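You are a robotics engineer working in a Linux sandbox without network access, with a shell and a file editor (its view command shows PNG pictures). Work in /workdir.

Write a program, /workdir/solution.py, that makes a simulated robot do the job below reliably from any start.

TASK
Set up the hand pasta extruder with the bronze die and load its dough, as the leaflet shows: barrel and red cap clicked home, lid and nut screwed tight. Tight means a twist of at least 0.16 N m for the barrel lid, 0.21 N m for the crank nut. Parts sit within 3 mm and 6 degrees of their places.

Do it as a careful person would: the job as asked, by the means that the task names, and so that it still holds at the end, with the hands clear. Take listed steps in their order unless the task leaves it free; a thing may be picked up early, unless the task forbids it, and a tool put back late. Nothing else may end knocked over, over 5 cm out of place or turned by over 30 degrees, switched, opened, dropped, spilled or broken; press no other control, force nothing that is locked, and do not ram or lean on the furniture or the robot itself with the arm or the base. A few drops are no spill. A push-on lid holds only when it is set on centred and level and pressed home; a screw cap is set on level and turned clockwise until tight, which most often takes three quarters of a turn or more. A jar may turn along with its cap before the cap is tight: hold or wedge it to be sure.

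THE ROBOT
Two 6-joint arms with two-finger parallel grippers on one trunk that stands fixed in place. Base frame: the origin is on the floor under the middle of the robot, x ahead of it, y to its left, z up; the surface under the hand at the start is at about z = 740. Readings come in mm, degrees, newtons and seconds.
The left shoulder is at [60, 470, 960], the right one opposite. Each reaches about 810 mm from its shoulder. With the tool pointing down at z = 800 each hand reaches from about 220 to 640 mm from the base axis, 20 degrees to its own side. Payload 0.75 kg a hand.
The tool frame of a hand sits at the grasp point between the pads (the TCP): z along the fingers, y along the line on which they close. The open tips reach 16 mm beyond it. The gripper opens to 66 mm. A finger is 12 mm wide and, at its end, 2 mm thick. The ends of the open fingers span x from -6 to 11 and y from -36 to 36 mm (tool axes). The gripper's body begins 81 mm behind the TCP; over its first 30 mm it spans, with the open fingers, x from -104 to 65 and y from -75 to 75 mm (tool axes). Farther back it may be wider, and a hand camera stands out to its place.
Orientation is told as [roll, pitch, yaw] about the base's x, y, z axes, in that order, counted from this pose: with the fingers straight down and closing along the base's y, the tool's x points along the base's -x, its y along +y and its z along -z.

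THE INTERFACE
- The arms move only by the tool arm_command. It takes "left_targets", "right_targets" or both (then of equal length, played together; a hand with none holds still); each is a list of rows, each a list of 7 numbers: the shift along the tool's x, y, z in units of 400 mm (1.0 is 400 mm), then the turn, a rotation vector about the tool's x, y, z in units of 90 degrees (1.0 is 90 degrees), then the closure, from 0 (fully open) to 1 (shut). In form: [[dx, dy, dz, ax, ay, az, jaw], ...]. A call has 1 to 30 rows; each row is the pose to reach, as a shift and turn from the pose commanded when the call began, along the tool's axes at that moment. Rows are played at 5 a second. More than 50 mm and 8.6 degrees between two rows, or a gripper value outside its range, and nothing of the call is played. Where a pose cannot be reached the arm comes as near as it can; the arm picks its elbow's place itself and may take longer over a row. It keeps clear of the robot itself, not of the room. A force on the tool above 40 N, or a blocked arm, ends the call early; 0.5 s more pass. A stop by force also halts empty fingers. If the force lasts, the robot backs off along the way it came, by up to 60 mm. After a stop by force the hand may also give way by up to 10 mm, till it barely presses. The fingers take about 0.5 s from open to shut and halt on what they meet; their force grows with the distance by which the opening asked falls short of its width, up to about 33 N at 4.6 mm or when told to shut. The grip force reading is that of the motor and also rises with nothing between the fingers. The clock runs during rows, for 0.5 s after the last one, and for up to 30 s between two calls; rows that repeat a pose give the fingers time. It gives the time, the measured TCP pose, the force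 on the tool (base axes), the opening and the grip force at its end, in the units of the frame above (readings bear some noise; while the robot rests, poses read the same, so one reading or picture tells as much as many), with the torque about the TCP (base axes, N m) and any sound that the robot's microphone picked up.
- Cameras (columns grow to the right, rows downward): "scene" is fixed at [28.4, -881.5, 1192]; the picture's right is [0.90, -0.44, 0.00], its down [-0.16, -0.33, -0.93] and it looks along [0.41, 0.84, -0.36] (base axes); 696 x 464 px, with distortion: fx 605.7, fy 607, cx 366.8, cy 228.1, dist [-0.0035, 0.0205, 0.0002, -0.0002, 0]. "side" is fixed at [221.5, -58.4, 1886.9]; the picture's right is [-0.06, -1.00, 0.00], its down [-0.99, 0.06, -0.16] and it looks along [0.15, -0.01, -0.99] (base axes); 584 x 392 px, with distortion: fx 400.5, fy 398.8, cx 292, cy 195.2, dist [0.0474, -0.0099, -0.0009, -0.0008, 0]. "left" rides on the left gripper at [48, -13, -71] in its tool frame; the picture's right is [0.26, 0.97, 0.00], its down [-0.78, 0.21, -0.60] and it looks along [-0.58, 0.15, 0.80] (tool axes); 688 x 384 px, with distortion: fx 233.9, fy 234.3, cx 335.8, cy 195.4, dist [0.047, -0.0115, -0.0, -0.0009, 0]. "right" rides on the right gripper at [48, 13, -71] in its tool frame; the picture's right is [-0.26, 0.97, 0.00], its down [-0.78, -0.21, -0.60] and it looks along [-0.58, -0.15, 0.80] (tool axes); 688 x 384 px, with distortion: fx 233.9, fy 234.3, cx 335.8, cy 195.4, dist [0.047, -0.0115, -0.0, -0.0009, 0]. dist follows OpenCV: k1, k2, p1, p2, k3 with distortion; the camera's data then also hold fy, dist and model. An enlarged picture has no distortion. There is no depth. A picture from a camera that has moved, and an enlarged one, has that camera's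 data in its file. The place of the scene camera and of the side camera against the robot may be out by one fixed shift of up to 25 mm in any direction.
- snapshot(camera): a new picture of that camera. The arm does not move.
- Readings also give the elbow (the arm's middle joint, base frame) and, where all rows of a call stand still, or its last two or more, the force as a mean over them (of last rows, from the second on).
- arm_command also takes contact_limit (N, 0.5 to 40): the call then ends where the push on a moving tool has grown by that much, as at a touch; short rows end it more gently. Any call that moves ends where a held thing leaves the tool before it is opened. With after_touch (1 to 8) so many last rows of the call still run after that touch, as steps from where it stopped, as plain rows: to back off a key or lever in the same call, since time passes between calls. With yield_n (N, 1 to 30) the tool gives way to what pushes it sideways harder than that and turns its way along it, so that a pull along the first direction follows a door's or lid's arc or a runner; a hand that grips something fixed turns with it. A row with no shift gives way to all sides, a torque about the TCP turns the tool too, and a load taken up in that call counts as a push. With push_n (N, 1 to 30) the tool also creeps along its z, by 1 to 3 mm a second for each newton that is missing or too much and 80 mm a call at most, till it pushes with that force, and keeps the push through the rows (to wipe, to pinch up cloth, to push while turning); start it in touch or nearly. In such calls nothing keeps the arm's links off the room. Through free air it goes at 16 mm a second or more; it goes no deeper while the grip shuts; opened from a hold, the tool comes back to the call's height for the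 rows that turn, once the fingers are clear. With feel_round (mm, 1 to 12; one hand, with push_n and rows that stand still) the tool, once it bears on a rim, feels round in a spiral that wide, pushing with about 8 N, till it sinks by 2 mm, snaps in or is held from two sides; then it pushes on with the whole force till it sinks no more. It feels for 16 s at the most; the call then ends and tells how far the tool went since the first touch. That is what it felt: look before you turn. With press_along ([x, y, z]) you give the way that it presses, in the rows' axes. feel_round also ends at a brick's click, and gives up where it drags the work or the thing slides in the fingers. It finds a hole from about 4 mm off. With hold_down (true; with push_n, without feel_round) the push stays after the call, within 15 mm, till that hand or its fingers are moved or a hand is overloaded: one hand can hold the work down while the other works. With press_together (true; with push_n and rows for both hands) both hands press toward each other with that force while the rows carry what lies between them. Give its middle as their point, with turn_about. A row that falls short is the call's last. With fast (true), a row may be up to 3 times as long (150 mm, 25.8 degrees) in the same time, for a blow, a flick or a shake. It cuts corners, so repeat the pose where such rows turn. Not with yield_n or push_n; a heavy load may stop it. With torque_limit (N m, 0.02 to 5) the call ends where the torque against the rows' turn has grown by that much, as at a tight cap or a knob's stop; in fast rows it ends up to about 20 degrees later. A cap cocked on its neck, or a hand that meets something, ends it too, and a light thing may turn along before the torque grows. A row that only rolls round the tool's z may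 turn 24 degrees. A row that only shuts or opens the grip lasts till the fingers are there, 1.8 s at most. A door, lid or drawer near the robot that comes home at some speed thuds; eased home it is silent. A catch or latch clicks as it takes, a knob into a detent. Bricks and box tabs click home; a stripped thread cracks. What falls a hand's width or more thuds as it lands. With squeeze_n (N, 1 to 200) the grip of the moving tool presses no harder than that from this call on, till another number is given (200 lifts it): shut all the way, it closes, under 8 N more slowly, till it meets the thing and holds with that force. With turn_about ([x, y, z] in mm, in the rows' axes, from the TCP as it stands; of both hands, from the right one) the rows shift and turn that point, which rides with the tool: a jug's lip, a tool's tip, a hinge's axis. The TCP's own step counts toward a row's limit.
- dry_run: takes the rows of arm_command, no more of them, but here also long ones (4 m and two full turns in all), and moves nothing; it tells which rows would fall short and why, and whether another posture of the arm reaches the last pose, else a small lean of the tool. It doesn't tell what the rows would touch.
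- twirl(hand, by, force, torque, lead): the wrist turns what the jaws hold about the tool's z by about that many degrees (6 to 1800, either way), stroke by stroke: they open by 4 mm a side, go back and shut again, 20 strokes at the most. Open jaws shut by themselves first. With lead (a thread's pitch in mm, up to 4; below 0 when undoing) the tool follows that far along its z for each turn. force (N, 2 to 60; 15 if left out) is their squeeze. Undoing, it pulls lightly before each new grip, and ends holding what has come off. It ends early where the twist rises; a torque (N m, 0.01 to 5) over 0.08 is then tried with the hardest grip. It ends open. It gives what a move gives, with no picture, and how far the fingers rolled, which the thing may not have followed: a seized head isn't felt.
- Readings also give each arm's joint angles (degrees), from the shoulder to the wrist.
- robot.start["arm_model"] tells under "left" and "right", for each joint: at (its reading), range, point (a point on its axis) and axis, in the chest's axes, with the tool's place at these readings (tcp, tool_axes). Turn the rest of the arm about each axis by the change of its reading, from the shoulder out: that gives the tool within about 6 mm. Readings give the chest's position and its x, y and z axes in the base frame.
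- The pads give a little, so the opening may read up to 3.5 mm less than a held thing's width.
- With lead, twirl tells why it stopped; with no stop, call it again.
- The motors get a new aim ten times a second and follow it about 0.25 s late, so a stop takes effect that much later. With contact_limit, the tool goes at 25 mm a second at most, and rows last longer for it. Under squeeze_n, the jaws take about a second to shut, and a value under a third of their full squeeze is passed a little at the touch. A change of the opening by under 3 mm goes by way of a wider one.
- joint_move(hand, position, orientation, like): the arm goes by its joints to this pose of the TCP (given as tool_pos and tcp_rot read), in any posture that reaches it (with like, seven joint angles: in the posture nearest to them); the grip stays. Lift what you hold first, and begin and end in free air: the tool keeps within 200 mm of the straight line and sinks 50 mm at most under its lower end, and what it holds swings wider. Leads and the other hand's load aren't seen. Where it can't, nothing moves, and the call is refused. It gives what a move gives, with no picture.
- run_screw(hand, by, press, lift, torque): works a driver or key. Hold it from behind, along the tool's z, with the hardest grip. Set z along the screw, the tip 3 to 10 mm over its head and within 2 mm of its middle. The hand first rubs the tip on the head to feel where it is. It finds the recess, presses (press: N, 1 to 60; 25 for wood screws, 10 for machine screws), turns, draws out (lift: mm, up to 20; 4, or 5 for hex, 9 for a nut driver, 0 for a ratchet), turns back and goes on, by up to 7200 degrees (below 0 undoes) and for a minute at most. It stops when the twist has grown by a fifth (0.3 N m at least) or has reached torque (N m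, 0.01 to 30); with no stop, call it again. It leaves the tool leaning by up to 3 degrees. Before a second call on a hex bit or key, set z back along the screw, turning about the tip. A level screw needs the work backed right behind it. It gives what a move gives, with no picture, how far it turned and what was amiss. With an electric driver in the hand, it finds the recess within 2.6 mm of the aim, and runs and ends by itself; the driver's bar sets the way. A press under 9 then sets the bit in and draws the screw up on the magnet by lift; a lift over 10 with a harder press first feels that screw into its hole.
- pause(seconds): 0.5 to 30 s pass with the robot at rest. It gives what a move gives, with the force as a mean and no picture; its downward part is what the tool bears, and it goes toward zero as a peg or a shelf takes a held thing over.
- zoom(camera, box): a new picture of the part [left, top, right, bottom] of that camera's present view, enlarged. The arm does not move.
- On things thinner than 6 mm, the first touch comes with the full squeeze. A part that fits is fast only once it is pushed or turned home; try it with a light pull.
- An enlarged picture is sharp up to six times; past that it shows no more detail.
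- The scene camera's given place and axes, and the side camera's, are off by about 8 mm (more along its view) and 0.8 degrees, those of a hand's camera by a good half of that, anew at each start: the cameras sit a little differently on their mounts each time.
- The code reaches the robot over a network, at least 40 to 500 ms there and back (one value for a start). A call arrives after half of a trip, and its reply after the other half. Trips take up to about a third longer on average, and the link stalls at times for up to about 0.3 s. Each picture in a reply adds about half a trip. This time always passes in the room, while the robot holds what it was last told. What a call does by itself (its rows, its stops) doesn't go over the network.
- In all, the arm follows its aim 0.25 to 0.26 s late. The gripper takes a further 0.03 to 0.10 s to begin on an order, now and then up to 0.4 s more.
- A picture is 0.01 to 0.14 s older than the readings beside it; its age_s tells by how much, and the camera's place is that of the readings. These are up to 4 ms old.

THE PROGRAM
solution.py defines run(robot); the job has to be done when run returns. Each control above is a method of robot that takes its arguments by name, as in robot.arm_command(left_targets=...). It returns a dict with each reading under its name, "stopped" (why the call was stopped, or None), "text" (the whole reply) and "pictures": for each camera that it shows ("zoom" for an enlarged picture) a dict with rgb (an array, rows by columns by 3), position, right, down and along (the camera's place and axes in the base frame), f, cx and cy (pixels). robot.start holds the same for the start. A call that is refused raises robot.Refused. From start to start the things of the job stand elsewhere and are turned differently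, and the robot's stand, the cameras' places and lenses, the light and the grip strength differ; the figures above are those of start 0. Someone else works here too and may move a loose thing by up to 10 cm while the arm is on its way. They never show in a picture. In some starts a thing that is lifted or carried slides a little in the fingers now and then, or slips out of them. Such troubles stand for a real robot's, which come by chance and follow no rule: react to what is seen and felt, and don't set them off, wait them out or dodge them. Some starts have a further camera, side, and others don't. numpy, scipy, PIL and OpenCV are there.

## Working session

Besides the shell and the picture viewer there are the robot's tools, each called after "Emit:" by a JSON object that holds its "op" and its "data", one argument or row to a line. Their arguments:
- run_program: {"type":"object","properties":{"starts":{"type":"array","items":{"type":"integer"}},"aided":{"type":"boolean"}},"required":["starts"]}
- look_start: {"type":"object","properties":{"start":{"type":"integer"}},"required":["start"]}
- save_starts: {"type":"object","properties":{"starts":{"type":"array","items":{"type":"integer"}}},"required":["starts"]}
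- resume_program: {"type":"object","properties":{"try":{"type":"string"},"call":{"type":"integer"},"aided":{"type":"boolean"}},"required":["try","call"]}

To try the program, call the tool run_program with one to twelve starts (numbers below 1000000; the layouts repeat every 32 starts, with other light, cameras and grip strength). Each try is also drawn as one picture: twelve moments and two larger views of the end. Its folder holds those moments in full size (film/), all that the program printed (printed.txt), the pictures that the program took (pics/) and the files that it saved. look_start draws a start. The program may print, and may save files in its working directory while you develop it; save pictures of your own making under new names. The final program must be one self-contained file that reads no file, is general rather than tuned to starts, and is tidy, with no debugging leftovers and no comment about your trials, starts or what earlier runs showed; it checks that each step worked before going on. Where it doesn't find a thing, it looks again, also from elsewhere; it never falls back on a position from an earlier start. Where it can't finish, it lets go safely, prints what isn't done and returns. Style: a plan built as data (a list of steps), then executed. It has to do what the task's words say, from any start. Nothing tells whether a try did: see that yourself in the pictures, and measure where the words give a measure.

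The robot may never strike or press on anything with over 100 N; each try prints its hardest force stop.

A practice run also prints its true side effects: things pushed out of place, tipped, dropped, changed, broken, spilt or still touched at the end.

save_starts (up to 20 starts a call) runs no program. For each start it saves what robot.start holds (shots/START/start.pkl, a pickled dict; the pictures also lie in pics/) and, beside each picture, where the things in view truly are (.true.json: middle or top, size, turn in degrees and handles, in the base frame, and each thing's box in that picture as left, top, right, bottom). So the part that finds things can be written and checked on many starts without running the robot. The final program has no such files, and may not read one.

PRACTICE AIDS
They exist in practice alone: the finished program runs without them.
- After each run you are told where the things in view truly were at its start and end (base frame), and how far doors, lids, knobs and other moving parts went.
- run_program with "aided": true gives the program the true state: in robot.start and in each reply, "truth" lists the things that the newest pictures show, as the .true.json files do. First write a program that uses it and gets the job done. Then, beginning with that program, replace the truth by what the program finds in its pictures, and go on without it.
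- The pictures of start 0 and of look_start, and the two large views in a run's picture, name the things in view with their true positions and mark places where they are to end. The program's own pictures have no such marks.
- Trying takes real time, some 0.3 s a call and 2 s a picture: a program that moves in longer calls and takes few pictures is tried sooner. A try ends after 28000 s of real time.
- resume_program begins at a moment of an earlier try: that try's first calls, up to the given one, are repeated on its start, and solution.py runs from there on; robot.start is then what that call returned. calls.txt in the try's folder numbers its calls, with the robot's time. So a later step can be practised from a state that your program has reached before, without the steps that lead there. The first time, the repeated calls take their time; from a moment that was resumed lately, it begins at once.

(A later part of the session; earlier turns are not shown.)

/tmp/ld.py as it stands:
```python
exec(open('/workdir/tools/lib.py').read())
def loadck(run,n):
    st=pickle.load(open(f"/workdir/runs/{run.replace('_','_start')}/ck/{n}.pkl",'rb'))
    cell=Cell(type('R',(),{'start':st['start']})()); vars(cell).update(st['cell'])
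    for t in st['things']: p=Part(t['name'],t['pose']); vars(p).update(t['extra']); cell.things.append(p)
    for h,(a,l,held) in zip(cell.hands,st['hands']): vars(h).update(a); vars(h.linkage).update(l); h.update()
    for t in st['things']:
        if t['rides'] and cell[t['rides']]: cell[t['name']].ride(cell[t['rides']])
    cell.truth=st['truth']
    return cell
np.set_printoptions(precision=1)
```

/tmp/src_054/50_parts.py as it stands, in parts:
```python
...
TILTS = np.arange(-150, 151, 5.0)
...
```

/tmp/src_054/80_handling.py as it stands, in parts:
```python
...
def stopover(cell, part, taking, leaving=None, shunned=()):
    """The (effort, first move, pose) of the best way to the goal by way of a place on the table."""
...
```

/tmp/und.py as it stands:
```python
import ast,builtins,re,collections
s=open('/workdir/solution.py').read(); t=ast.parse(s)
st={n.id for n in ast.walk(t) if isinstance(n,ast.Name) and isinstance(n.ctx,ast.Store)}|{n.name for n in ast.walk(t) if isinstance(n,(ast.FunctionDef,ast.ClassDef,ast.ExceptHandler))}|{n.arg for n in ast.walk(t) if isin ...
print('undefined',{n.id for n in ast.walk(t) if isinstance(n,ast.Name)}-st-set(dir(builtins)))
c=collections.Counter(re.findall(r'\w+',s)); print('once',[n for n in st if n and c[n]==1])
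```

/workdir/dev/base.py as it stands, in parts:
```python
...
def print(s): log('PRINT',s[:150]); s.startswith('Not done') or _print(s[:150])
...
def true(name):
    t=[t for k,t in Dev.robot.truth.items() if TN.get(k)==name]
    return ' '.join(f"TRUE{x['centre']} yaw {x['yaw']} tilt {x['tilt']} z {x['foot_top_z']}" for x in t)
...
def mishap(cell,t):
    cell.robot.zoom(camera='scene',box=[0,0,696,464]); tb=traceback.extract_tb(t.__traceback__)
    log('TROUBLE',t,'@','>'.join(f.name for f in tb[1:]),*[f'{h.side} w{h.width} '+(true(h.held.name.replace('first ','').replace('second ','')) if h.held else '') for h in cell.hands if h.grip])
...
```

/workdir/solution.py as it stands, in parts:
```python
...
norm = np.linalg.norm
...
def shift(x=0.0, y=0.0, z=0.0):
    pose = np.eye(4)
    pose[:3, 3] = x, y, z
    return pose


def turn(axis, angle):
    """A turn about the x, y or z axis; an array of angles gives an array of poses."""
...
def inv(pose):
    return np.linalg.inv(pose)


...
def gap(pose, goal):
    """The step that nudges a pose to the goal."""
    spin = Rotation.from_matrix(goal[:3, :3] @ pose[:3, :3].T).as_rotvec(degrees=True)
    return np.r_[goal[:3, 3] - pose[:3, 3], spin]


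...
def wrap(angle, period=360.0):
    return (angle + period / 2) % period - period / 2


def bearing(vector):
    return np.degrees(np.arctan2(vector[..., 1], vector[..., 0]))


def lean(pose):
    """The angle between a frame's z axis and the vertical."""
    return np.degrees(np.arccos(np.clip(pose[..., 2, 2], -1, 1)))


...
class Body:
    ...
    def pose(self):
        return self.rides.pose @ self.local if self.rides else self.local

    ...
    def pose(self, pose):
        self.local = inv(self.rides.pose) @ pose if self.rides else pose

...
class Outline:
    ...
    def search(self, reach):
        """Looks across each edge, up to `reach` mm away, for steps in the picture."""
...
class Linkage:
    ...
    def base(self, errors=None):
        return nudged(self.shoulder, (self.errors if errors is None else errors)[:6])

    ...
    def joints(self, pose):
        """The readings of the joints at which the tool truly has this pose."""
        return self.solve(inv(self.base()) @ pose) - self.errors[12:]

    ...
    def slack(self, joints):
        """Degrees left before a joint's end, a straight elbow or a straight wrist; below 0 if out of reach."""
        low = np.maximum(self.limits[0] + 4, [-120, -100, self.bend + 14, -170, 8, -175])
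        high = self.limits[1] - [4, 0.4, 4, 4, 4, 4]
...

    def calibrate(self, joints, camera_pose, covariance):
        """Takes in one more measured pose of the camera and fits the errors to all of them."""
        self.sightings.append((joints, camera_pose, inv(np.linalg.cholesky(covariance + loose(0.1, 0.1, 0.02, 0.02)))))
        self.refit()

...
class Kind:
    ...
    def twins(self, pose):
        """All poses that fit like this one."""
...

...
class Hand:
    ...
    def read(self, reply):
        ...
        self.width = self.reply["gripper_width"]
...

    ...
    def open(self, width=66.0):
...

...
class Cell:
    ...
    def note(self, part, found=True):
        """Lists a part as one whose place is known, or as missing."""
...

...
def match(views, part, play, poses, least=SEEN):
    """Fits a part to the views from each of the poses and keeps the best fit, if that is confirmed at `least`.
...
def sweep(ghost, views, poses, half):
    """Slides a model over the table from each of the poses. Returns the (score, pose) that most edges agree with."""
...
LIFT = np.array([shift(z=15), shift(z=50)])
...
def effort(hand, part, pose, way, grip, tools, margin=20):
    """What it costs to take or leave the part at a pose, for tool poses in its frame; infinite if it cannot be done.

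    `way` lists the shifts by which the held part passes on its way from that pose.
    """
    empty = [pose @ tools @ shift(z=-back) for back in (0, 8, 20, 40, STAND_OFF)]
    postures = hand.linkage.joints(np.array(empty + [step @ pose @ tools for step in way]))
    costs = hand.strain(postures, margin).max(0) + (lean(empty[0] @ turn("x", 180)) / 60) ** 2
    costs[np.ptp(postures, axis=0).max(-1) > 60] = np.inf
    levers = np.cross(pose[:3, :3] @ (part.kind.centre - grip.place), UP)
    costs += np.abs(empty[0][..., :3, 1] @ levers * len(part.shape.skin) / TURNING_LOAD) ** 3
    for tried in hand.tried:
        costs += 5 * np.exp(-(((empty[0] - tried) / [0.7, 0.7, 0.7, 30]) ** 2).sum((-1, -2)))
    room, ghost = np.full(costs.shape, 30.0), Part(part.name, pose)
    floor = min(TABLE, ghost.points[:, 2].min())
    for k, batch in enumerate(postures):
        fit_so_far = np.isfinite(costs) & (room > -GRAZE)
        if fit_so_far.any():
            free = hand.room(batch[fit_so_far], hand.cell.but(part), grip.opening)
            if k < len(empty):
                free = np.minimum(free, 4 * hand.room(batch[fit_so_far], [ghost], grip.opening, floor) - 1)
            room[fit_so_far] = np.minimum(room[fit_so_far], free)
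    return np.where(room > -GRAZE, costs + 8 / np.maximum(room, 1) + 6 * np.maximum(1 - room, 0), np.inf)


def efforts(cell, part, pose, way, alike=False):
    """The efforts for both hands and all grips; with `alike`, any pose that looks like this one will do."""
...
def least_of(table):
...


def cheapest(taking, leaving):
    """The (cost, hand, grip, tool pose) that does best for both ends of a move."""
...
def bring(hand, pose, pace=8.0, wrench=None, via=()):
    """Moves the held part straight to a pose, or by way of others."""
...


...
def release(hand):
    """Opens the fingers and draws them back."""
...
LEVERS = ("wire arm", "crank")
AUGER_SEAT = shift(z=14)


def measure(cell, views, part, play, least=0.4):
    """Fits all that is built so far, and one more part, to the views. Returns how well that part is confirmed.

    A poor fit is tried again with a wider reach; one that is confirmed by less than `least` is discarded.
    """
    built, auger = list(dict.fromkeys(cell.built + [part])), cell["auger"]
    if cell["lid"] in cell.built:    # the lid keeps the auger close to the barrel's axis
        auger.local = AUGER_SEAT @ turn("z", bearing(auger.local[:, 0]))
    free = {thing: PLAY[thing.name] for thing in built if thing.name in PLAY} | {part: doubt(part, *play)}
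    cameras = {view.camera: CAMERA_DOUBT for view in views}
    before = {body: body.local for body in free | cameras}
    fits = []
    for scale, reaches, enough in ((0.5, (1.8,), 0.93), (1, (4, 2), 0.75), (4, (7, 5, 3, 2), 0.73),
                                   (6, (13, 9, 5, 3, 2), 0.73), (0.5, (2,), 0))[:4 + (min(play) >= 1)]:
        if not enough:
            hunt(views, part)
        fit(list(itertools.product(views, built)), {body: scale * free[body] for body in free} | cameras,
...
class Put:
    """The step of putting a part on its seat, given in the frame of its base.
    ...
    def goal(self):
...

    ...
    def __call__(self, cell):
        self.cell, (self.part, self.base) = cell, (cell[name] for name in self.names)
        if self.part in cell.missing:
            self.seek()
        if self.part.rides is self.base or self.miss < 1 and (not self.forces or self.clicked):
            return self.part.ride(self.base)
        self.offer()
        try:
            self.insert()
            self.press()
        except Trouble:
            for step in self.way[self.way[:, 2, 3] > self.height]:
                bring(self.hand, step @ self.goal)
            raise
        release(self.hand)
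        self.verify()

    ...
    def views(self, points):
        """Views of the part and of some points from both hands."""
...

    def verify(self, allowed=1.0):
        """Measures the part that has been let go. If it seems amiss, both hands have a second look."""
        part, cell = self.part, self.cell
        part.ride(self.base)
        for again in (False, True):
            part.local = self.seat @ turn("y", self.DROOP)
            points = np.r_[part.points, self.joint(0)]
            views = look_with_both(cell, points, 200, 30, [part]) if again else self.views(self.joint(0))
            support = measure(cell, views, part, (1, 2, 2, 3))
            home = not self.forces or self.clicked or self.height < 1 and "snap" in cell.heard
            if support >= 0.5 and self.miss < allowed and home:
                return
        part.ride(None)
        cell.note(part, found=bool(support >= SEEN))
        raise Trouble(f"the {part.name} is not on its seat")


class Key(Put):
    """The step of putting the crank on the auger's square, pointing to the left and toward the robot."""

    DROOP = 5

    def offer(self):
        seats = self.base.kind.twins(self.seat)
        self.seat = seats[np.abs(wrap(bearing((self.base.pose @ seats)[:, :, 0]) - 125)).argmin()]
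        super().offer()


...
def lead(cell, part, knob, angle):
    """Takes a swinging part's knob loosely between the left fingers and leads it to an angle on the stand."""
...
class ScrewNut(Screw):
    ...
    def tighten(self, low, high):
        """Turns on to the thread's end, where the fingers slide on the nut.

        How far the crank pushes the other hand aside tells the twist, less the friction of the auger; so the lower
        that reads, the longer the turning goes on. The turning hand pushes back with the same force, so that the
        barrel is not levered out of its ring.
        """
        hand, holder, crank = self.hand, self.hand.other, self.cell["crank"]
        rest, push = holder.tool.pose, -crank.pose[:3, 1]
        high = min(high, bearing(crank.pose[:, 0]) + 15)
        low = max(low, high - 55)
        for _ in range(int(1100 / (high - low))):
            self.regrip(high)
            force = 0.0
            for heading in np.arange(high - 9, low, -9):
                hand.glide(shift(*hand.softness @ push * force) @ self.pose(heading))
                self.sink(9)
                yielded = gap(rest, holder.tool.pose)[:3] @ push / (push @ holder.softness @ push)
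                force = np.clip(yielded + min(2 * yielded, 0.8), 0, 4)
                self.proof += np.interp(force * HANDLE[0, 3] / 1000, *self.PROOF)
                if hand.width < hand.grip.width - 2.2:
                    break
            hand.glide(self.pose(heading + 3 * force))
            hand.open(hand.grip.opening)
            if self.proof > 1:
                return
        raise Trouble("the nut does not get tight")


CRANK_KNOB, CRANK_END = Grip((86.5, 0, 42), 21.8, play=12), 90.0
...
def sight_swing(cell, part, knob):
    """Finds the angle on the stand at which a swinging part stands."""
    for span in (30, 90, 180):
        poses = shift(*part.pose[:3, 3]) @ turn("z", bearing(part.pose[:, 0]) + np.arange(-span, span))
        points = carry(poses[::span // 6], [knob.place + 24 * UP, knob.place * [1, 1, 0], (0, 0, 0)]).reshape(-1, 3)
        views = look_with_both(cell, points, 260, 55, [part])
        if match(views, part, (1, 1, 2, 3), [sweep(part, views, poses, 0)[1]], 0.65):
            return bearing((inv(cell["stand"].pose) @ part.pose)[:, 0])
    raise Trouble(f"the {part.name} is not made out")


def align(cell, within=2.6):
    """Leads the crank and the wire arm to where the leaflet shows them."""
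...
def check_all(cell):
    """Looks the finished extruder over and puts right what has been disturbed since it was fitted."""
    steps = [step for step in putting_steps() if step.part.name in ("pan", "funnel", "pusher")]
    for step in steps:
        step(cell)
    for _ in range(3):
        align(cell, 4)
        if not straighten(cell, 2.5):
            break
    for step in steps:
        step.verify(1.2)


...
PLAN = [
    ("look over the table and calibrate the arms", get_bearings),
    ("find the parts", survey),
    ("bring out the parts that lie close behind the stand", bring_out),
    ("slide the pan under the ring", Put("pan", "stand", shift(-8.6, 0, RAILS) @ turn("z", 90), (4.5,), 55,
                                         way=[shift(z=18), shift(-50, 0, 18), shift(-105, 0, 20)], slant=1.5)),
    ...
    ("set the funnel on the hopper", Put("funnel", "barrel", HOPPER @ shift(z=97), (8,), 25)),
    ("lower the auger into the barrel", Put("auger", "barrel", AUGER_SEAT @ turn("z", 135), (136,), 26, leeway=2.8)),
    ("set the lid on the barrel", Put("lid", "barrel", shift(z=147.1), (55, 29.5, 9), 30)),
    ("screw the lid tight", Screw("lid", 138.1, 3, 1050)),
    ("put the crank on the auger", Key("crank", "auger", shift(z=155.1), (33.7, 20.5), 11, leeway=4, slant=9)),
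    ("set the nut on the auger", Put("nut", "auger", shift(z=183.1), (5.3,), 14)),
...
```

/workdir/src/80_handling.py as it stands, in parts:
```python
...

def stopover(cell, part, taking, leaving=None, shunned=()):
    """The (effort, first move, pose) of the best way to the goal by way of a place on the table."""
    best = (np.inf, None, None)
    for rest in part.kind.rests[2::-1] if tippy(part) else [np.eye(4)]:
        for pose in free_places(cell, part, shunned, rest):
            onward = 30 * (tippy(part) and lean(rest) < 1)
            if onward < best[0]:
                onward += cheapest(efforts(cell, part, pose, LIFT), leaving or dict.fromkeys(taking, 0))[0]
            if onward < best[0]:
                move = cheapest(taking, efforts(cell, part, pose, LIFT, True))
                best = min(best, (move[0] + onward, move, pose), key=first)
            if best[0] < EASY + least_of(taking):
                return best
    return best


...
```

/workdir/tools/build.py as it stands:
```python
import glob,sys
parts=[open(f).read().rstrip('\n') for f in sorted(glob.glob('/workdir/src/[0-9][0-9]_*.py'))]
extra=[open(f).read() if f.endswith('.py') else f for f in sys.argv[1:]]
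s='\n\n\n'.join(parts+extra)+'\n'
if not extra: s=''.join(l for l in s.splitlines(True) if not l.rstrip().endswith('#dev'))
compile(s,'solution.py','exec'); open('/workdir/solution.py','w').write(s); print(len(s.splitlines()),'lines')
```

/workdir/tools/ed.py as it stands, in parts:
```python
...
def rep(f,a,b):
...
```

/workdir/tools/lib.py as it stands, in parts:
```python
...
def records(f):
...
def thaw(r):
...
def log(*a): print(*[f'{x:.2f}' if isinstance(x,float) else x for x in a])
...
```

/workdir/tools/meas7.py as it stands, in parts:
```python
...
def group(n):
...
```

View /tmp/m107.png

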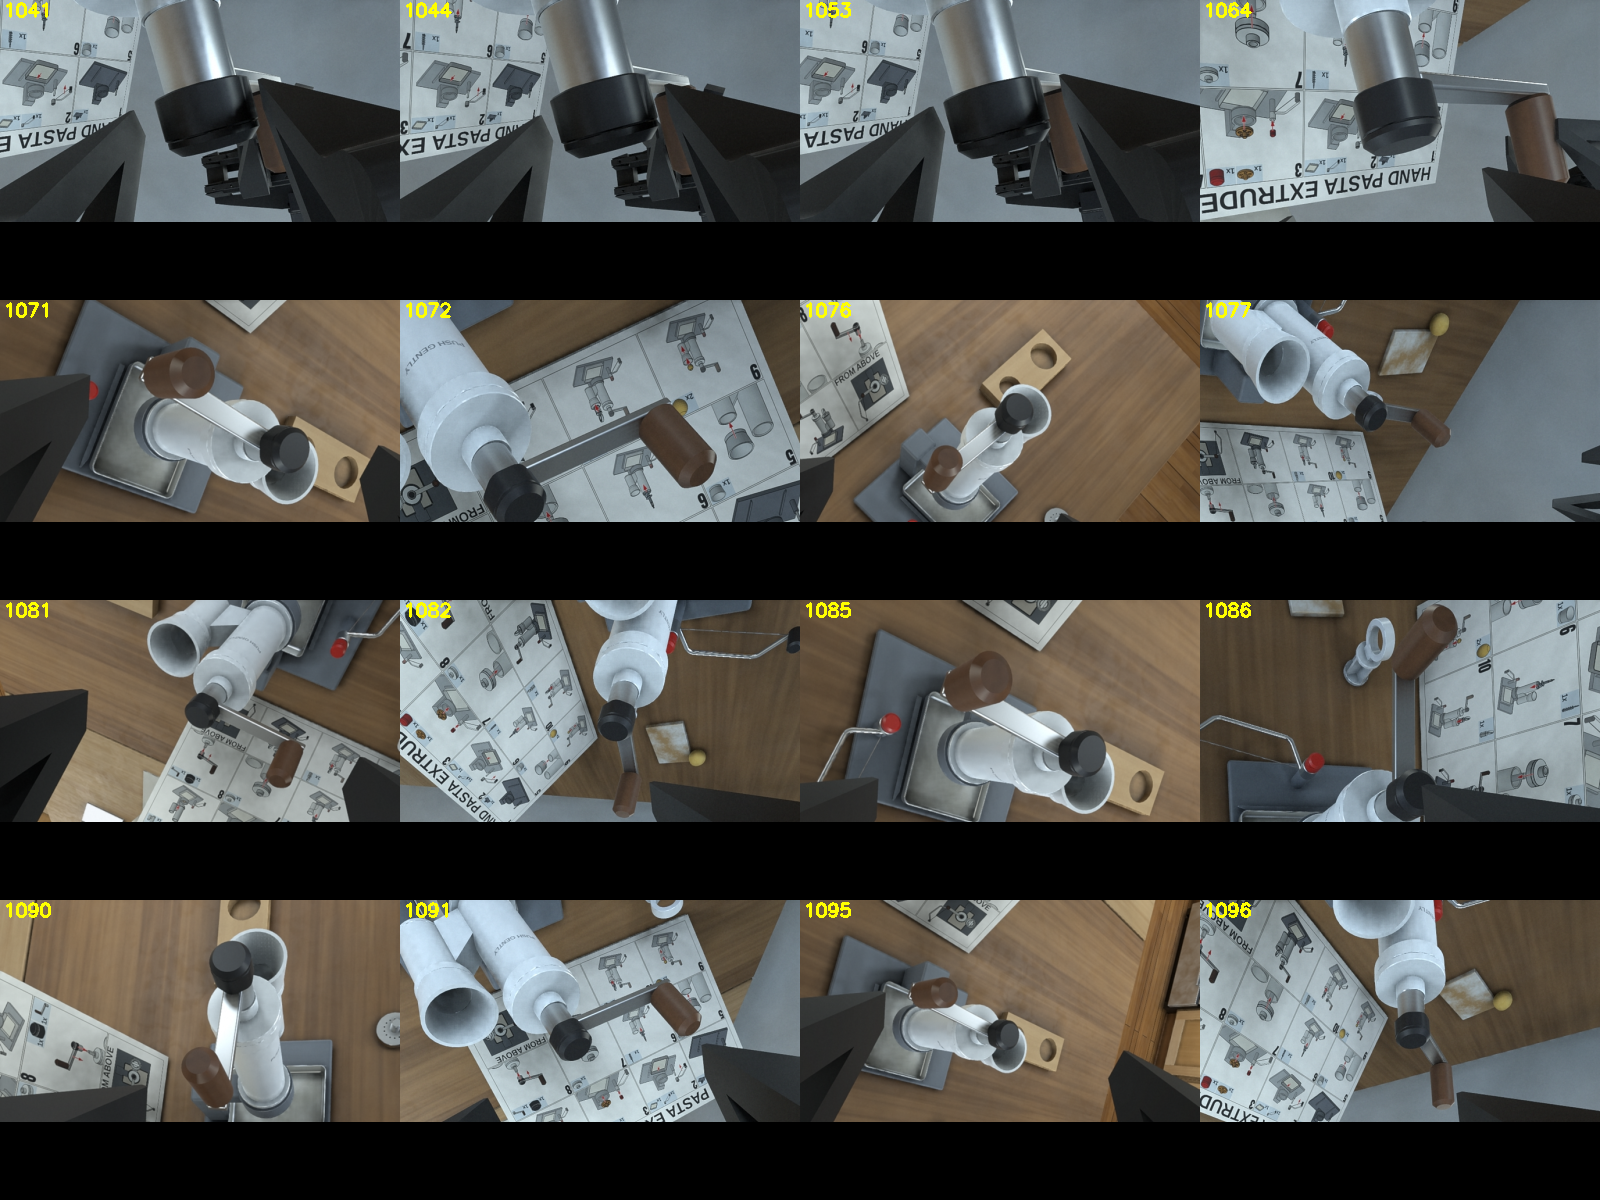

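```bash
cd /workdir; export OMP_NUM_THREADS=1; cat > /tmp/e1.py <<'E'
exec(open('tools/ed.py').read())
rep(40,'''    def calibrate(self, joints''','''    def swivel(self, joints):
        """Degrees by which the tool may swing sideways before the forearm's roll comes to its end."""
        return np.nan_to_num((170 - np.abs(joints[..., 3])) * np.sin(np.radians(joints[..., 4])))

    def calibrate(self, joints''')
rep(80,'''    costs[np.ptp(postures, axis=0).max(-1) > 60] = np.inf
''','''    costs += (np.maximum(margin + 15 - hand.linkage.swivel(postures).min(0), 0) / 8) ** 2
    costs[np.ptp(postures, axis=0).max(-1) > 60] = np.inf
''')
rep(85,'''            for step in self.way[self.way[:, 2, 3] > self.height]:
                bring(self.hand, step @ self.goal)
            raise
''','''            self.withdraw()
            raise
''')
rep(85,'''    def verify(self, allowed=1.0):
''','''    def withdraw(self):
        """Lifts the part off after a mishap. If the arm cannot do that, the part is let go where it is."""
        for foot in (self.goal, shift(z=-self.height) @ self.part.pose):
            with contextlib.suppress(Trouble):
                for step in self.way[self.way[:, 2, 3] > self.height]:
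                    bring(self.hand, step @ foot)
                return
        self.cell.note(self.part, found=False)
        release(self.hand)

    def verify(self, allowed=1.0):
''')
rep(85,'''AUGER_SEAT = shift(z=14)
''','''AUGER_SEAT, CRANK_SEAT = shift(z=14), shift(z=155.1)
''')
rep(85,'''    built, auger = list(dict.fromkeys(cell.built + [part])), cell["auger"]
    if cell["lid"] in cell.built:    # the lid keeps the auger close to the barrel's axis
        auger.local = AUGER_SEAT @ turn("z", bearing(auger.local[:, 0]))
''','''    built = list(dict.fromkeys(cell.built + [part]))
    for keeper, kept, seat in ((cell["lid"], cell["auger"], AUGER_SEAT), (cell["nut"], cell["crank"], CRANK_SEAT)):
        if keeper in cell.built:
            kept.local = seat @ turn("z", bearing(kept.local[:, 0]))
''')
rep(85,'''        hand, holder, crank = self.hand, self.hand.other, self.cell["crank"]
        rest, push = holder.tool.pose, -crank.pose[:3, 1]
        high = min(high, bearing(crank.pose[:, 0]) + 15)
''','''        hand, holder = self.hand, self.hand.other
        rest, push = holder.tool.pose, -(self.axis @ turn("z", CRANK_END))[:3, 1]
        high = min(high, CRANK_END + 16)
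''')
rep(90,'shift(z=155.1)','CRANK_SEAT')
rep(87,'''    for span in (30, 90, 180):
''','''    for span, slide in ((30, 0), (90, 6), (180, 12)):
''')
rep(87,'''        if match(views, part, (1, 1, 2, 3), [sweep(part, views, poses, 0)[1]], 0.65):
''','''        if match(views, part, (1 + slide / 4, 1, 2, 3), [sweep(part, views, poses, k)[1] for k in {0, slide}], 0.65):
''')
rep(87,'align(cell, 4)','align(cell, 3.3)')
E
python3 /tmp/e1.py; python3 tools/build.py; python3 /tmp/und.py; awk 'length>120' solution.py
cat > /tmp/a3.py <<'E'
exec(open('/tmp/ld.py').read())
import re
for d in sorted(glob.glob('/workdir/runs/05[23]_start*'))[int(sys.argv[1])::2]:
    m=re.search(r'^ *(\d+) .*STEP put the crank',open(d+'/log.txt').read(),re.M)
    if not m: continue
    cell=loadck(d[-11:].replace('start',''),int(m.group(1)))
    st=[s for t,s in PLAN if 'put the crank' in t][0]; st.cell=cell; st.part,st.base=cell['crank'],cell['auger']
    seats=st.base.kind.twins(st.seat); st.seat=seats[np.abs(wrap(bearing((st.base.pose@seats)[:,:,0])-125)).argmin()]
    lv=efforts(cell,st.part,st.goal,st.way,True); tk=efforts(cell,st.part,st.part.pose,LIFT)
    c,h,g,tool=cheapest(tk,lv)
    sl=[round(float(h.linkage.slack(h.linkage.joints(st.goal@turn('z',a)@tool)))) for a in (-30,-15,0,15,30)]
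    print(d[-11:],st.goal[:2,3],round(bearing(st.goal[:,0])),h.side,'cost %.1f'%c,'tilt',round(180-lean(tool)),h.linkage.joints(st.goal@tool),sl,flush=True)
E
python3 /tmp/a3.py 0 > /tmp/o0 & python3 /tmp/a3.py 1 > /tmp/o1; wait; cat /tmp/o0 /tmp/o1
```

```text
2736 lines
undefined set()
once ['__getitem__']
052_start20 [515.   53.3] 140 right cost 3.8 tilt 60 [ 59.4  35.6  61.4 -22.4  23.9  21. ] [-90, 18, 16, 13, 27]
052_start22 [471.6 -53.9] 131 right cost 7.3 tilt 90 [  63.5   22.6  105.2 -133.9   45.   -32.9] [28, 39, 36, 4, 12]
052_start24 [477.6  57.9] 126 right cost 3.6 tilt 80 [ 66.2  37.7  70.5 -98.3  32.8 -73. ] [-90, 19, 25, 11, 13]
052_start28 [517.3   6.5] 133 right cost 4.1 tilt 60 [  58.5   30.7   69.9  -35.9   24.6 -146.7] [-90, 28, 17, 10, 22]
053_start30 [468.4   5.7] 137 right cost 8.8 tilt 90 [  64.2   28.7   95.3 -137.7   43.2  -35.5] [20, 32, 32, -2, 19]
053_start64 [474.1   6.5] 156 right cost 9.7 tilt 90 [ 47.6  23.9 104.5 142.8  45.5  29. ] [21, -5, 28, 44, 39]
053_start71 [520.2  -0.6] 139 right cost 3.3 tilt 50 [54.6 30.  65.5 -8.6 35.  14.5] [-90, 26, 27, 26, 36]
053_start81 [467.1   4.7] 139 right cost 10.9 tilt 90 [  63.6   26.7   98.3 -142.7   40.6  -31.1] [23, 35, 27, -8, 24]
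053_start91 [520.  -50.3] 138 right cost 4.8 tilt 55 [ 51.8  19.8  85.2 -11.3  19.7  12.7] [34, 24, 12, 15, 30]
052_start21 [517.1 -43.9] 139 right cost 11.7 tilt 45 [48.7 24.  71.9  2.9 40.7  3.3] [16, 36, 33, 34, 43]
052_start23 [516.6 -48.3] 136 right cost 6.9 tilt 60 [ 53.9  20.2  86.3 -25.7  14.4  24.6] [32, 21, 6, 9, 26]
052_start25 [475.4   3.2] 139 right cost 9.1 tilt 60 [  59.4   22.4   83.7  -33.2   19.1 -139.4] [27, 28, 11, 10, 26]
052_start27 [521.3 -47.1] 130 right cost 3.5 tilt 55 [ 54.   23.7  78.3 -26.3  26.3  31.4] [17, 33, 18, 13, 24]
052_start29 [469.9   0. ] 126 right cost 4.2 tilt 90 [  67.9   32.8   87.6 -119.9   46.1  -51.6] [8, 26, 37, 22, -4]
053_start31 [526.9  44.1] 135 right cost 2.7 tilt 60 [ 57.8  37.2  58.3 -22.8  27.4  29.8] [-90, 10, 19, 13, 24]
053_start67 [473.7 -48.6] 136 right cost 8.8 tilt 80 [  62.2   18.9  106.  -136.2   36.8  -40.9] [32, 40, 29, -9, 31]
053_start74 [524.7 -58.6] 134 right cost 6.3 tilt 55 [ 50.9  20.6  82.5 -11.3  22.   19.9] [28, 27, 14, 14, 28]
053_start90 [471.9 -46.4] 134 right cost 6.6 tilt 60 [  56.2   15.8   93.9  -45.4   18.5 -119.2] [37, 28, 11, 4, 21]
053_start93 [466.1  -3.3] 135 right cost 7.0 tilt 85 [  65.5   25.9   97.6 -131.7   38.4  -41.4] [23, 35, 30, 2, 19]
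```

```bash
cd /workdir; ls runs/053_start64/ runs/053_start64/o | head -30; cat dev/base.py | sed -n 1,60p | grep -n -A12 "def show"
```

```text
runs/053_start64/:
calls.txt
ck
film
film.png
log.txt
moves.pkl
o
pics
printed.txt
solution.py
trace.txt
views.pkl

runs/053_start64/o:
0079_sightpan.jpg
0081_sightdie.jpg
0083_sightfirstball.jpg
0085_sightsecondball.jpg
0087_sightcap.jpg
0089_sightboard.jpg
0091_sightblock.jpg
0093_sightsteeldie.jpg
0095_sightwirearm.jpg
0097_sightfunnel.jpg
0099_sightnut.jpg
0101_sightpusher.jpg
0103_sightbarrel.jpg
0105_sightlid.jpg
0107_sightcrank.jpg
49:def show(tag,views,bodies):
50-    Dev.pic+=1; os.makedirs('o',exist_ok=True)
51-    cv2.imwrite(f'o/{Dev.robot.count:04d}_{tag.replace(" ","")}.jpg',np.hstack([overlay(v,bodies)[:382,:688] for v in views]),[1,88])
52-    record('views',(tag,Dev.robot.count,[{**viewdata(v),'rgb':cv2.imencode('.jpg',v.rgb,[1,97,cv2.IMWRITE_JPEG_SAMPLING_FACTOR,cv2.IMWRITE_JPEG_SAMPLING_FACTOR_444])[1]} for v in views],[freeze(b) for b in bodies],[freeze(b) for b in views[0].screens if isinstance(b,Part)]))
53-def record(name,x):
54-    with open(name+'.pkl','ab') as f: pickle.dump(x,f)
55-def freeze(b): return dict(name=b.name,kind=[k for k,v in KINDS.items() if v is b.kind][0],pose=b.pose,rides=b.rides and b.rides.name,extra={k:v for k,v in vars(b).items() if k not in('name','kind','shape','local','rides','grip')})
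56-def save(cell,tag):
57-    os.makedirs('ck',exist_ok=True)
58-    st=dict(start={**cell.robot.start,'pictures':{h:{**cell.robot.start['pictures'][h],'rgb':np.zeros((384,688,0))} for h in('left','right')}},count=cell.robot.count,truth=cell.robot.truth,things=[freeze(b) for b in cell.things],cell={k:v for k,v in vars(cell).items() if k not in('robot','things','hands','missing','views')},
59-      hands=[({k:getattr(h,k) for k in('aim','jaw','trim','trim_doubt','joints','width')},vars(h.linkage),h.held and (h.held.name,h.held.kind.grips.index(h.grip))) for h in cell.hands])
60-    pickle.dump(st,open(f'ck/{cell.robot.count}.pkl','wb')); log('CHECKPOINT',tag)
```

```bash
cd /workdir; export OMP_NUM_THREADS=1; cat > /tmp/a4.py <<'E'
exec(open('/tmp/ld.py').read())
import re
np.set_printoptions(precision=0,linewidth=200)
for d in sys.argv[1:]:
    m=re.search(r'^ *(\d+) .*STEP put the crank',open('/workdir/runs/'+d.replace('_','_start')+'/log.txt').read(),re.M)
    cell=loadck(d,int(m.group(1)))
    st=[s for t,s in PLAN if 'put the crank' in t][0]; st.cell=cell; st.part,st.base=cell['crank'],cell['auger']
    seats=st.base.kind.twins(st.seat)
    h=cell.hands[1]; g=st.part.kind.grips[0]
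    tk=efforts(cell,st.part,st.part.pose,LIFT)
    print(d,st.part.pose[:3,3],'lean',round(lean(st.part.pose)),'bearing',round(bearing(st.part.pose[:,0])))
    for seat in seats:
        goal=st.base.pose@seat
        lv=efforts(cell,st.part,goal,st.way,True)
        c,hh,g,tool=cheapest(tk,lv)
        print('  seat',round(bearing(goal[:,0])),'leave',[round(float(v.min()),1) for v in lv.values()],'direct %.1f'%c,hh.side,round(180-lean(tool)),hh.linkage.joints(goal@tool))
        if abs(wrap(bearing(goal[:,0])-125))<45:
            sel=(np.abs(TILTS)>=30)&(np.abs(TILTS)<=110)&(TILTS%10==0)
            print('     ',TILTS[sel]); print('     ',lv[h,g].min(1)[sel]); print('     ',(lv[h,g]+tk[h,g]).min(1)[sel])
            t=time.time(); s=stopover(cell,st.part,tk,lv); print('      stopover',s[0],time.time()-t)
E
python3 /tmp/a4.py 053_81 053_30 > /tmp/o0 & python3 /tmp/a4.py 053_64 053_67 > /tmp/o1; wait; cat /tmp/o0 /tmp/o1
```

```text
053_81 [ 438. -295.  749.] lean 91 bearing -80
  seat 49 leave [0.7, 2.1] direct inf left 150 [-32.  nan  nan  nan  nan  nan]
  seat 139 leave [0.5, 0.8] direct 10.9 right 90 [  64.   27.   98. -143.   41.  -31.]
      [-110. -100.  -90.  -80.  -70.  -60.  -50.  -40.  -30.   30.   40.   50.   60.   70.   80.   90.  100.  110.]
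      [ 5.  4.  3.  3.  2.  2.  2.  2. inf inf  1.  1.  2.  2.  3.  3.  4.  5.]
      [28. 21. 11. 18. 37. inf inf inf inf inf inf inf 37. 37. 21. 13. 25. inf]
      stopover 24.506270484439852 42.27433228492737
  seat -131 leave [0.8, 0.5] direct 6.9 right 90 [ 26.  49.  58.  87. 104.  71.]
  seat -41 leave [1.9, 0.8] direct inf left 150 [-47.  nan  nan  nan  nan  nan]
053_30 [ 384. -293.  752.] lean 91 bearing -86
  seat -133 leave [0.8, 0.5] direct 6.5 right 90 [ 26.  47.  61.  87. 103.  70.]
  seat -43 leave [2.1, 0.8] direct inf left 150 [-48.  nan  nan  nan  nan  nan]
  seat 47 leave [0.7, 2.2] direct inf left 150 [-32.  nan  nan  nan  nan  nan]
  seat 137 leave [0.5, 0.9] direct 8.8 right 90 [  64.   29.   95. -138.   43.  -36.]
      [-110. -100.  -90.  -80.  -70.  -60.  -50.  -40.  -30.   30.   40.   50.   60.   70.   80.   90.  100.  110.]
      [ 5.  4.  3.  3.  2.  2.  2.  2. inf inf  1.  1.  2.  2.  3.  3.  4.  5.]
      [24. 19.  9. 13. inf 15. inf inf inf inf inf inf inf inf 14. 18. inf inf]
      stopover 11.895797491573008 46.42423486709595
053_64 [ 325. -273.  751.] lean 90 bearing -83
  seat 66 leave [0.6, 1.7] direct inf left 150 [ -28.   74.   44. -157.  112.  -67.]
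  seat 156 leave [0.5, 0.7] direct 9.7 right 90 [ 48.  24. 104. 143.  45.  29.]
      [-110. -100.  -90.  -80.  -70.  -60.  -50.  -40.  -30.   30.   40.   50.   60.   70.   80.   90.  100.  110.]
      [5. 4. 3. 3. 2. 2. 1. 1. 3. 1. 1. 1. 2. 2. 3. 3. 4. 5.]
      [26. 18. 10. 15. inf inf inf inf inf inf inf inf inf inf inf inf 21. 61.]
      stopover inf 45.616188049316406
  seat -114 leave [0.9, 0.5] direct inf left 150 [-59.  nan  nan  nan  nan  nan]
  seat -24 leave [1.4, 0.9] direct inf left 150 [-40.  nan  nan  nan  nan  nan]
053_67 [ 328. -315.  750.] lean 90 bearing -71
  seat 136 leave [0.6, 0.6] direct 8.8 right 80 [  62.   19.  106. -136.   37.  -41.]
      [-110. -100.  -90.  -80.  -70.  -60.  -50.  -40.  -30.   30.   40.   50.   60.   70.   80.   90.  100.  110.]
      [5. 4. 3. 3. 2. 2. 1. 1. 1. 1. 1. 1. 2. 2. 3. 3. 4. 5.]
      [21. 14. 10.  9. inf inf inf inf inf inf inf inf inf inf 10. 11. 16. 23.]
      stopover inf 40.96871757507324
  seat -134 leave [1.0, 0.4] direct 6.0 right 85 [ 22.  40.  71.  77. 105.  61.]
  seat -44 leave [3.9, 0.6] direct inf left 150 [-51.  nan  nan  nan  nan  nan]
  seat 46 leave [0.9, 1.2] direct inf left 150 [-36.  nan  nan  nan  nan  nan]
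```

```bash
cd /workdir; export OMP_NUM_THREADS=1; cat > /tmp/e2.py <<'E'
exec(open('tools/ed.py').read())
rep(85,'''class Key(Put):
''','''class Sink(Put):
    """The step of lowering the auger, turned so that the crank, as it lies, is easy to put on its square."""

    def best_seat(self):
        crank, angles = self.cell["crank"], np.arange(114, 163, 6)
        seats, taking = AUGER_SEAT @ turn("z", angles + 90), efforts(self.cell, crank, crank.pose, LIFT)
        costs = [cheapest(taking, efforts(self.cell, crank, goal, LIFT, True))[0]
                 for goal in self.base.pose @ seats @ CRANK_SEAT]
        blurred = np.convolve(np.pad(np.minimum(costs, 30), 1, "edge"), (0.25, 0.5, 0.25), "valid")
        return seats[(blurred + np.abs(angles - 132) / 15).argmin()]

    def offer(self):
        if self.astray > 15:
            self.seat = self.best_seat()
        super().offer()


class Key(Put):
''')
rep(85,'- 125)).argmin()]','- 138)).argmin()]')
rep(90,'Put("auger", "barrel", AUGER_SEAT @ turn("z", 135), ','Sink("auger", "barrel", AUGER_SEAT, ')
E
python3 /tmp/e2.py; python3 tools/build.py; python3 /tmp/und.py; awk 'length>120' solution.py
cat > /tmp/a5.py <<'E'
exec(open('/tmp/ld.py').read())
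import re
np.set_printoptions(precision=0,linewidth=200)
def log(*a): pass
class Done(Exception): pass
def park(h): raise Done
for a in sys.argv[1:]:
    d,x,y=a.split(',')
    m=re.search(r'^ *(\d+) .*STEP put the crank',open('/workdir/runs/'+d.replace('_','_start')+'/log.txt').read(),re.M)
    cell=loadck(d,int(m.group(1)))
    mv=shift(float(x),float(y))@inv(shift(*cell['stand'].pose[:2,3]))
    for t in cell.things:
        if not t.rides and t.name!='crank': t.pose=mv@t.pose
    st=[s for t,s in PLAN if 'lower the auger' in t][0]; st.cell=cell; st.part,st.base=cell['auger'],cell['barrel']
    t=time.time(); seat=st.best_seat(); t=time.time()-t
    crank=cell['crank']; goal=st.base.pose@seat@CRANK_SEAT
    c,h,g,tool=cheapest(efforts(cell,crank,crank.pose,LIFT),efforts(cell,crank,goal,LIFT,True))
    sl=[round(float(h.linkage.slack(h.linkage.joints(goal@turn('z',a)@tool)))) for a in (-15,-10,-5,0,5,10,15)]
    L=round(lean(crank.pose)); ok=''
    for b in (150,162,172,183):
        crank.pose=shift(*goal[:3,3])@turn('z',b)
        try: lead(cell,crank,CRANK_KNOB,93)
        except Done: ok+='+'
        except Trouble: ok+='-'
    print(a,'lean',L,'->',round(bearing(goal[:,0])),h.side,'cost %.1f'%c,'tilt',round(180-lean(tool)),h.linkage.joints(goal@tool),sl,ok,'%.0fs'%t,flush=True)
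E
timeout 110 python3 /tmp/a5.py 053_81,471,0 053_64,471,0 053_67,471,-50 053_81,471,50 053_81,521,-50 053_81,521,50 053_81,571,-50 053_81,571,50 > /tmp/o0 & timeout 110 python3 /tmp/a5.py 053_71,471,-50 053_71,471,50 053_71,521,0 053_71,571,50 053_71,571,-50 053_90,471,-50 052_21,521,-50 053_30,521,0 > /tmp/o1; wait; cat /tmp/o0 /tmp/o1
```

```text
2753 lines
undefined set()
once ['__getitem__']
053_81,471,0 lean 91 -> 121 right cost 3.8 tilt 80 [  65.   31.   84. -105.   36.  -65.] [28, 32, 33, 28, 23, 19, 15] ++++ 11s
053_64,471,0 lean 90 -> 118 right cost 4.1 tilt 85 [  67.   33.   84. -114.   44.  -54.] [26, 30, 33, 36, 32, 29, 26] ++++ 10s
053_67,471,-50 lean 90 -> 117 right cost 4.0 tilt 85 [  66.   26.   98. -124.   49.  -49.] [34, 37, 40, 41, 38, 29, 18] ++++ 12s
053_81,471,50 lean 91 -> 121 right cost 3.7 tilt 80 [ 68.  40.  68. -94.  37. -78.] [15, 21, 26, 29, 23, 18, 14] ++++ 11s
053_81,521,-50 lean 91 -> 115 right cost 3.8 tilt 80 [  59.   30.   84. -106.   35.  -65.] [29, 33, 32, 27, 23, 18, 15] +++- 9s
053_81,521,50 lean 91 -> 121 right cost 3.7 tilt 80 [ 63.  44.  59. -90.  32. -84.] [-8, 14, 21, 24, 18, 12, 8] ++++ 9s
053_81,571,-50 lean 91 -> 115 right cost 3.9 tilt 80 [  54.   35.   75. -104.   30.  -69.] [23, 27, 27, 22, 17, 13, 10] ++-- 7s
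053_81,571,50 lean 91 -> 121 right cost 4.0 tilt 85 [ 58.  51.  49. -97.  28. -80.] [-90, -6, 13, 18, 15, 10, 7] ++++ 9s
053_71,471,-50 lean 90 -> 132 right cost 3.3 tilt 50 [ 58.  19.  83. -25.  32.  35.] [37, 32, 28, 24, 21, 19, 18] ++++ 9s
053_71,471,50 lean 90 -> 132 right cost 3.4 tilt 60 [ 65.  34.  65. -42.  31.  53.] [18, 27, 29, 23, 17, 13, 10] ++++ 10s
053_71,521,0 lean 90 -> 132 right cost 3.3 tilt 50 [ 56.  33.  60. -18.  40.  27.] [15, 23, 29, 32, 28, 26, 26] ++++ 9s
053_71,571,50 lean 90 -> 126 right cost 3.7 tilt 80 [ 60.  50.  49. -87.  32. -85.] [-90, -90, 12, 19, 18, 12, 7] ++++ 8s
053_71,571,-50 lean 90 -> 132 right cost 3.3 tilt 50 [48. 31. 63. -9. 36. 15.] [23, 29, 31, 28, 27, 26, 27] ++-- 7s
053_90,471,-50 lean 91 -> 119 right cost 3.8 tilt 80 [  62.   24.   96. -109.   41.  -49.] [36, 40, 37, 33, 28, 25, 22] ++++ 10s
052_21,521,-50 lean 91 -> 119 right cost 3.6 tilt 75 [ 56.  27.  87. -98.  31. -67.] [33, 34, 29, 23, 18, 13, 10] ++++ 9s
053_30,521,0 lean 91 -> 119 right cost 3.9 tilt 85 [  61.   38.   74. -112.   38.  -62.] [19, 24, 28, 30, 26, 22, 20] ++++ 8s
```

```bash
cd /workdir; export OMP_NUM_THREADS=1; cat > /tmp/e3.py <<'E'
exec(open('tools/ed.py').read())
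rep(90,'Sink("auger", "barrel", AUGER_SEAT, ','Sink("auger", "barrel", AUGER_SEAT @ turn("z", 135), ')
E
python3 /tmp/e3.py; python3 tools/build.py; awk 'length>120' solution.py; grep -n -A6 '"auger": Kind' src/50_parts.py; cat tools/dryall
cat > /tmp/a6.py <<'E'
exec(open('/tmp/ld.py').read())
import re
np.set_printoptions(precision=1,linewidth=200)
def log(*a): pass
for a in sys.argv[1:]:
    d,x,y=a.split(',')
    m=re.search(r'^ *(\d+) .*STEP lower the auger',open('/workdir/runs/'+d.replace('_','_start')+'/log.txt').read(),re.M)
    cell=loadck(d,int(m.group(1)))
    mv=shift(float(x),float(y))@inv(shift(*cell['stand'].pose[:2,3]))
    for t in cell.things:
        if not t.rides and t.name!='auger': t.pose=mv@t.pose
    st=[s for t,s in PLAN if 'lower the auger' in t][0]; p=cell['auger']
    tk=efforts(cell,p,p.pose,LIFT)
    o=[]
    for ang in (114,120,135,150):
        lv=efforts(cell,p,cell['barrel'].pose@AUGER_SEAT@turn('z',ang),st.way,True)
        o.append((round(float(least_of(lv)),1),round(float(cheapest(tk,lv)[0]),1)))
    print(a,o,flush=True)
E
cat > /tmp/a7.py <<'E'
exec(open('/workdir/tools/lib.py').read())
import re
def log(*a): pass
rng=np.random.default_rng(1)
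for d in ('053_start64','053_start30','052_start28','053_start71'):
    txt=open(f'/workdir/runs/{d}/log.txt').read()
    n=int(re.search(r'^ *(\d+) .*STEP turn the crank',txt,re.M).group(1))
    r=[r for r in records(f'/workdir/runs/{d}/views.pkl') if r[0]=='sightcrank' and r[1]>n][0]
    views,(part,)=thaw(r); true=part.pose; out=[]
    for off in ((8,0,0),(-7,-7,0),(0,9,2)):
        for span,slide in ((30,0),(90,6)):
            part.pose=shift(*off)@true@turn('z',12)
            poses = shift(*part.pose[:3, 3]) @ turn("z", bearing(part.pose[:, 0]) + np.arange(-span, span))
            t=time.time(); s=match(views, part, (1 + slide / 4, 1, 2, 3), [sweep(part, views, poses, k)[1] for k in {0, slide}], 0.0)
            out.append('%.2f/%.1f/%.1f°'%(s,norm(gap(true,part.pose)[:3]),gap(true,part.pose)[5]))
    print(d,*out,'%.1fs'%(time.time()-t),flush=True)
E
timeout 100 python3 /tmp/a6.py 053_81,471,-50 053_81,471,50 053_64,521,0 053_64,521,50 053_71,571,-50 053_71,571,50 053_81,571,50 053_30,571,0 > /tmp/o0 2>&1 & timeout 100 python3 /tmp/a7.py > /tmp/o1 2>&1; wait; cat /tmp/o0 /tmp/o1
```

```text
2753 lines
104:    "auger": Kind("plain", [
105-        tube(0, 7, 0, 155.1), box((-4.7, 4.7), (-4.7, 4.7), (155.1, 175.6)), peg(2.7, 175.6, 188.8, 1),
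106-        Flight(19.2, 4.3, 125.8, 24, 0, 2), box((-18, 18), (-2, 2), (0, 4)), box((-2, 2), (-18, 18), (0, 4))], 90,
107-        Grip((0, 0, 148), 14)),
108-    "lid": Kind("pale", [
109-        Lathe([(26, 0.5), (29.5, 0.5), (29.5, 17.6), (11.9, 17.8), (11.9, 29.7), (7.7, 29.7), (7.7, 13), (26, 13)])], 0,
110-        Grip((0, 0, 10), 59, past=8, low=3)),
#!/bin/bash
export OMP_NUM_THREADS=1 OPENBLAS_NUM_THREADS=1; cd /workdir
printf '%s\n' "$@" | xargs -P2 -n1 python3 tools/dry.py 2>&1 | sed 's/there is no way to grip/NOGRIP/g; s/bring_out[a-z_]*/OUT/' | sort -V
053_81,471,-50 [(1.8, 3.1), (1.8, 3.1), (1.8, 3.1), (1.8, 3.1)]
053_81,471,50 [(1.8, 4.4), (1.8, 4.3), (1.8, 4.2), (1.8, 4.3)]
053_64,521,0 [(2.3, 3.9), (2.3, 4.1), (2.3, 4.1), (2.3, 3.7)]
053_64,521,50 [(1.9, 5.6), (1.9, 5.7), (1.9, 5.4), (1.9, 5.5)]
053_71,571,-50 [(2.4, 4.2), (2.4, 4.2), (2.4, 4.2), (2.4, 4.3)]
053_71,571,50 [(2.5, 10.4), (2.5, 10.5), (2.5, 10.6), (2.5, 10.4)]
053_81,571,50 [(2.6, 11.0), (2.7, 10.5), (2.7, 10.5), (2.7, 10.8)]
053_30,571,0 [(3.2, 5.5), (3.2, 5.5), (3.2, 5.3), (3.2, 5.4)]
053_start64 0.85/1.8/0.6° 0.86/0.1/0.2° 0.51/10.1/-1.4° 0.83/0.2/-0.1° 0.52/8.5/1.4° 0.59/6.5/-0.9° 6.1s
053_start30 0.83/0.9/0.1° 0.84/0.1/-0.1° 0.61/7.4/-0.5° 0.85/0.2/-0.1° 0.53/7.8/1.1° 0.76/0.8/-0.3° 7.1s
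052_start28 0.36/9.9/18.3° 0.82/5.2/-0.0° 0.60/4.6/0.1° 0.85/5.2/-0.1° 0.44/8.4/1.8° 0.53/3.1/-0.9° 6.6s
053_start71 0.83/1.2/0.2° 0.81/0.0/-0.0° 0.49/9.1/-1.1° 0.80/0.0/-0.0° 0.51/7.2/0.5° 0.81/0.4/-0.0° 5.2s
```

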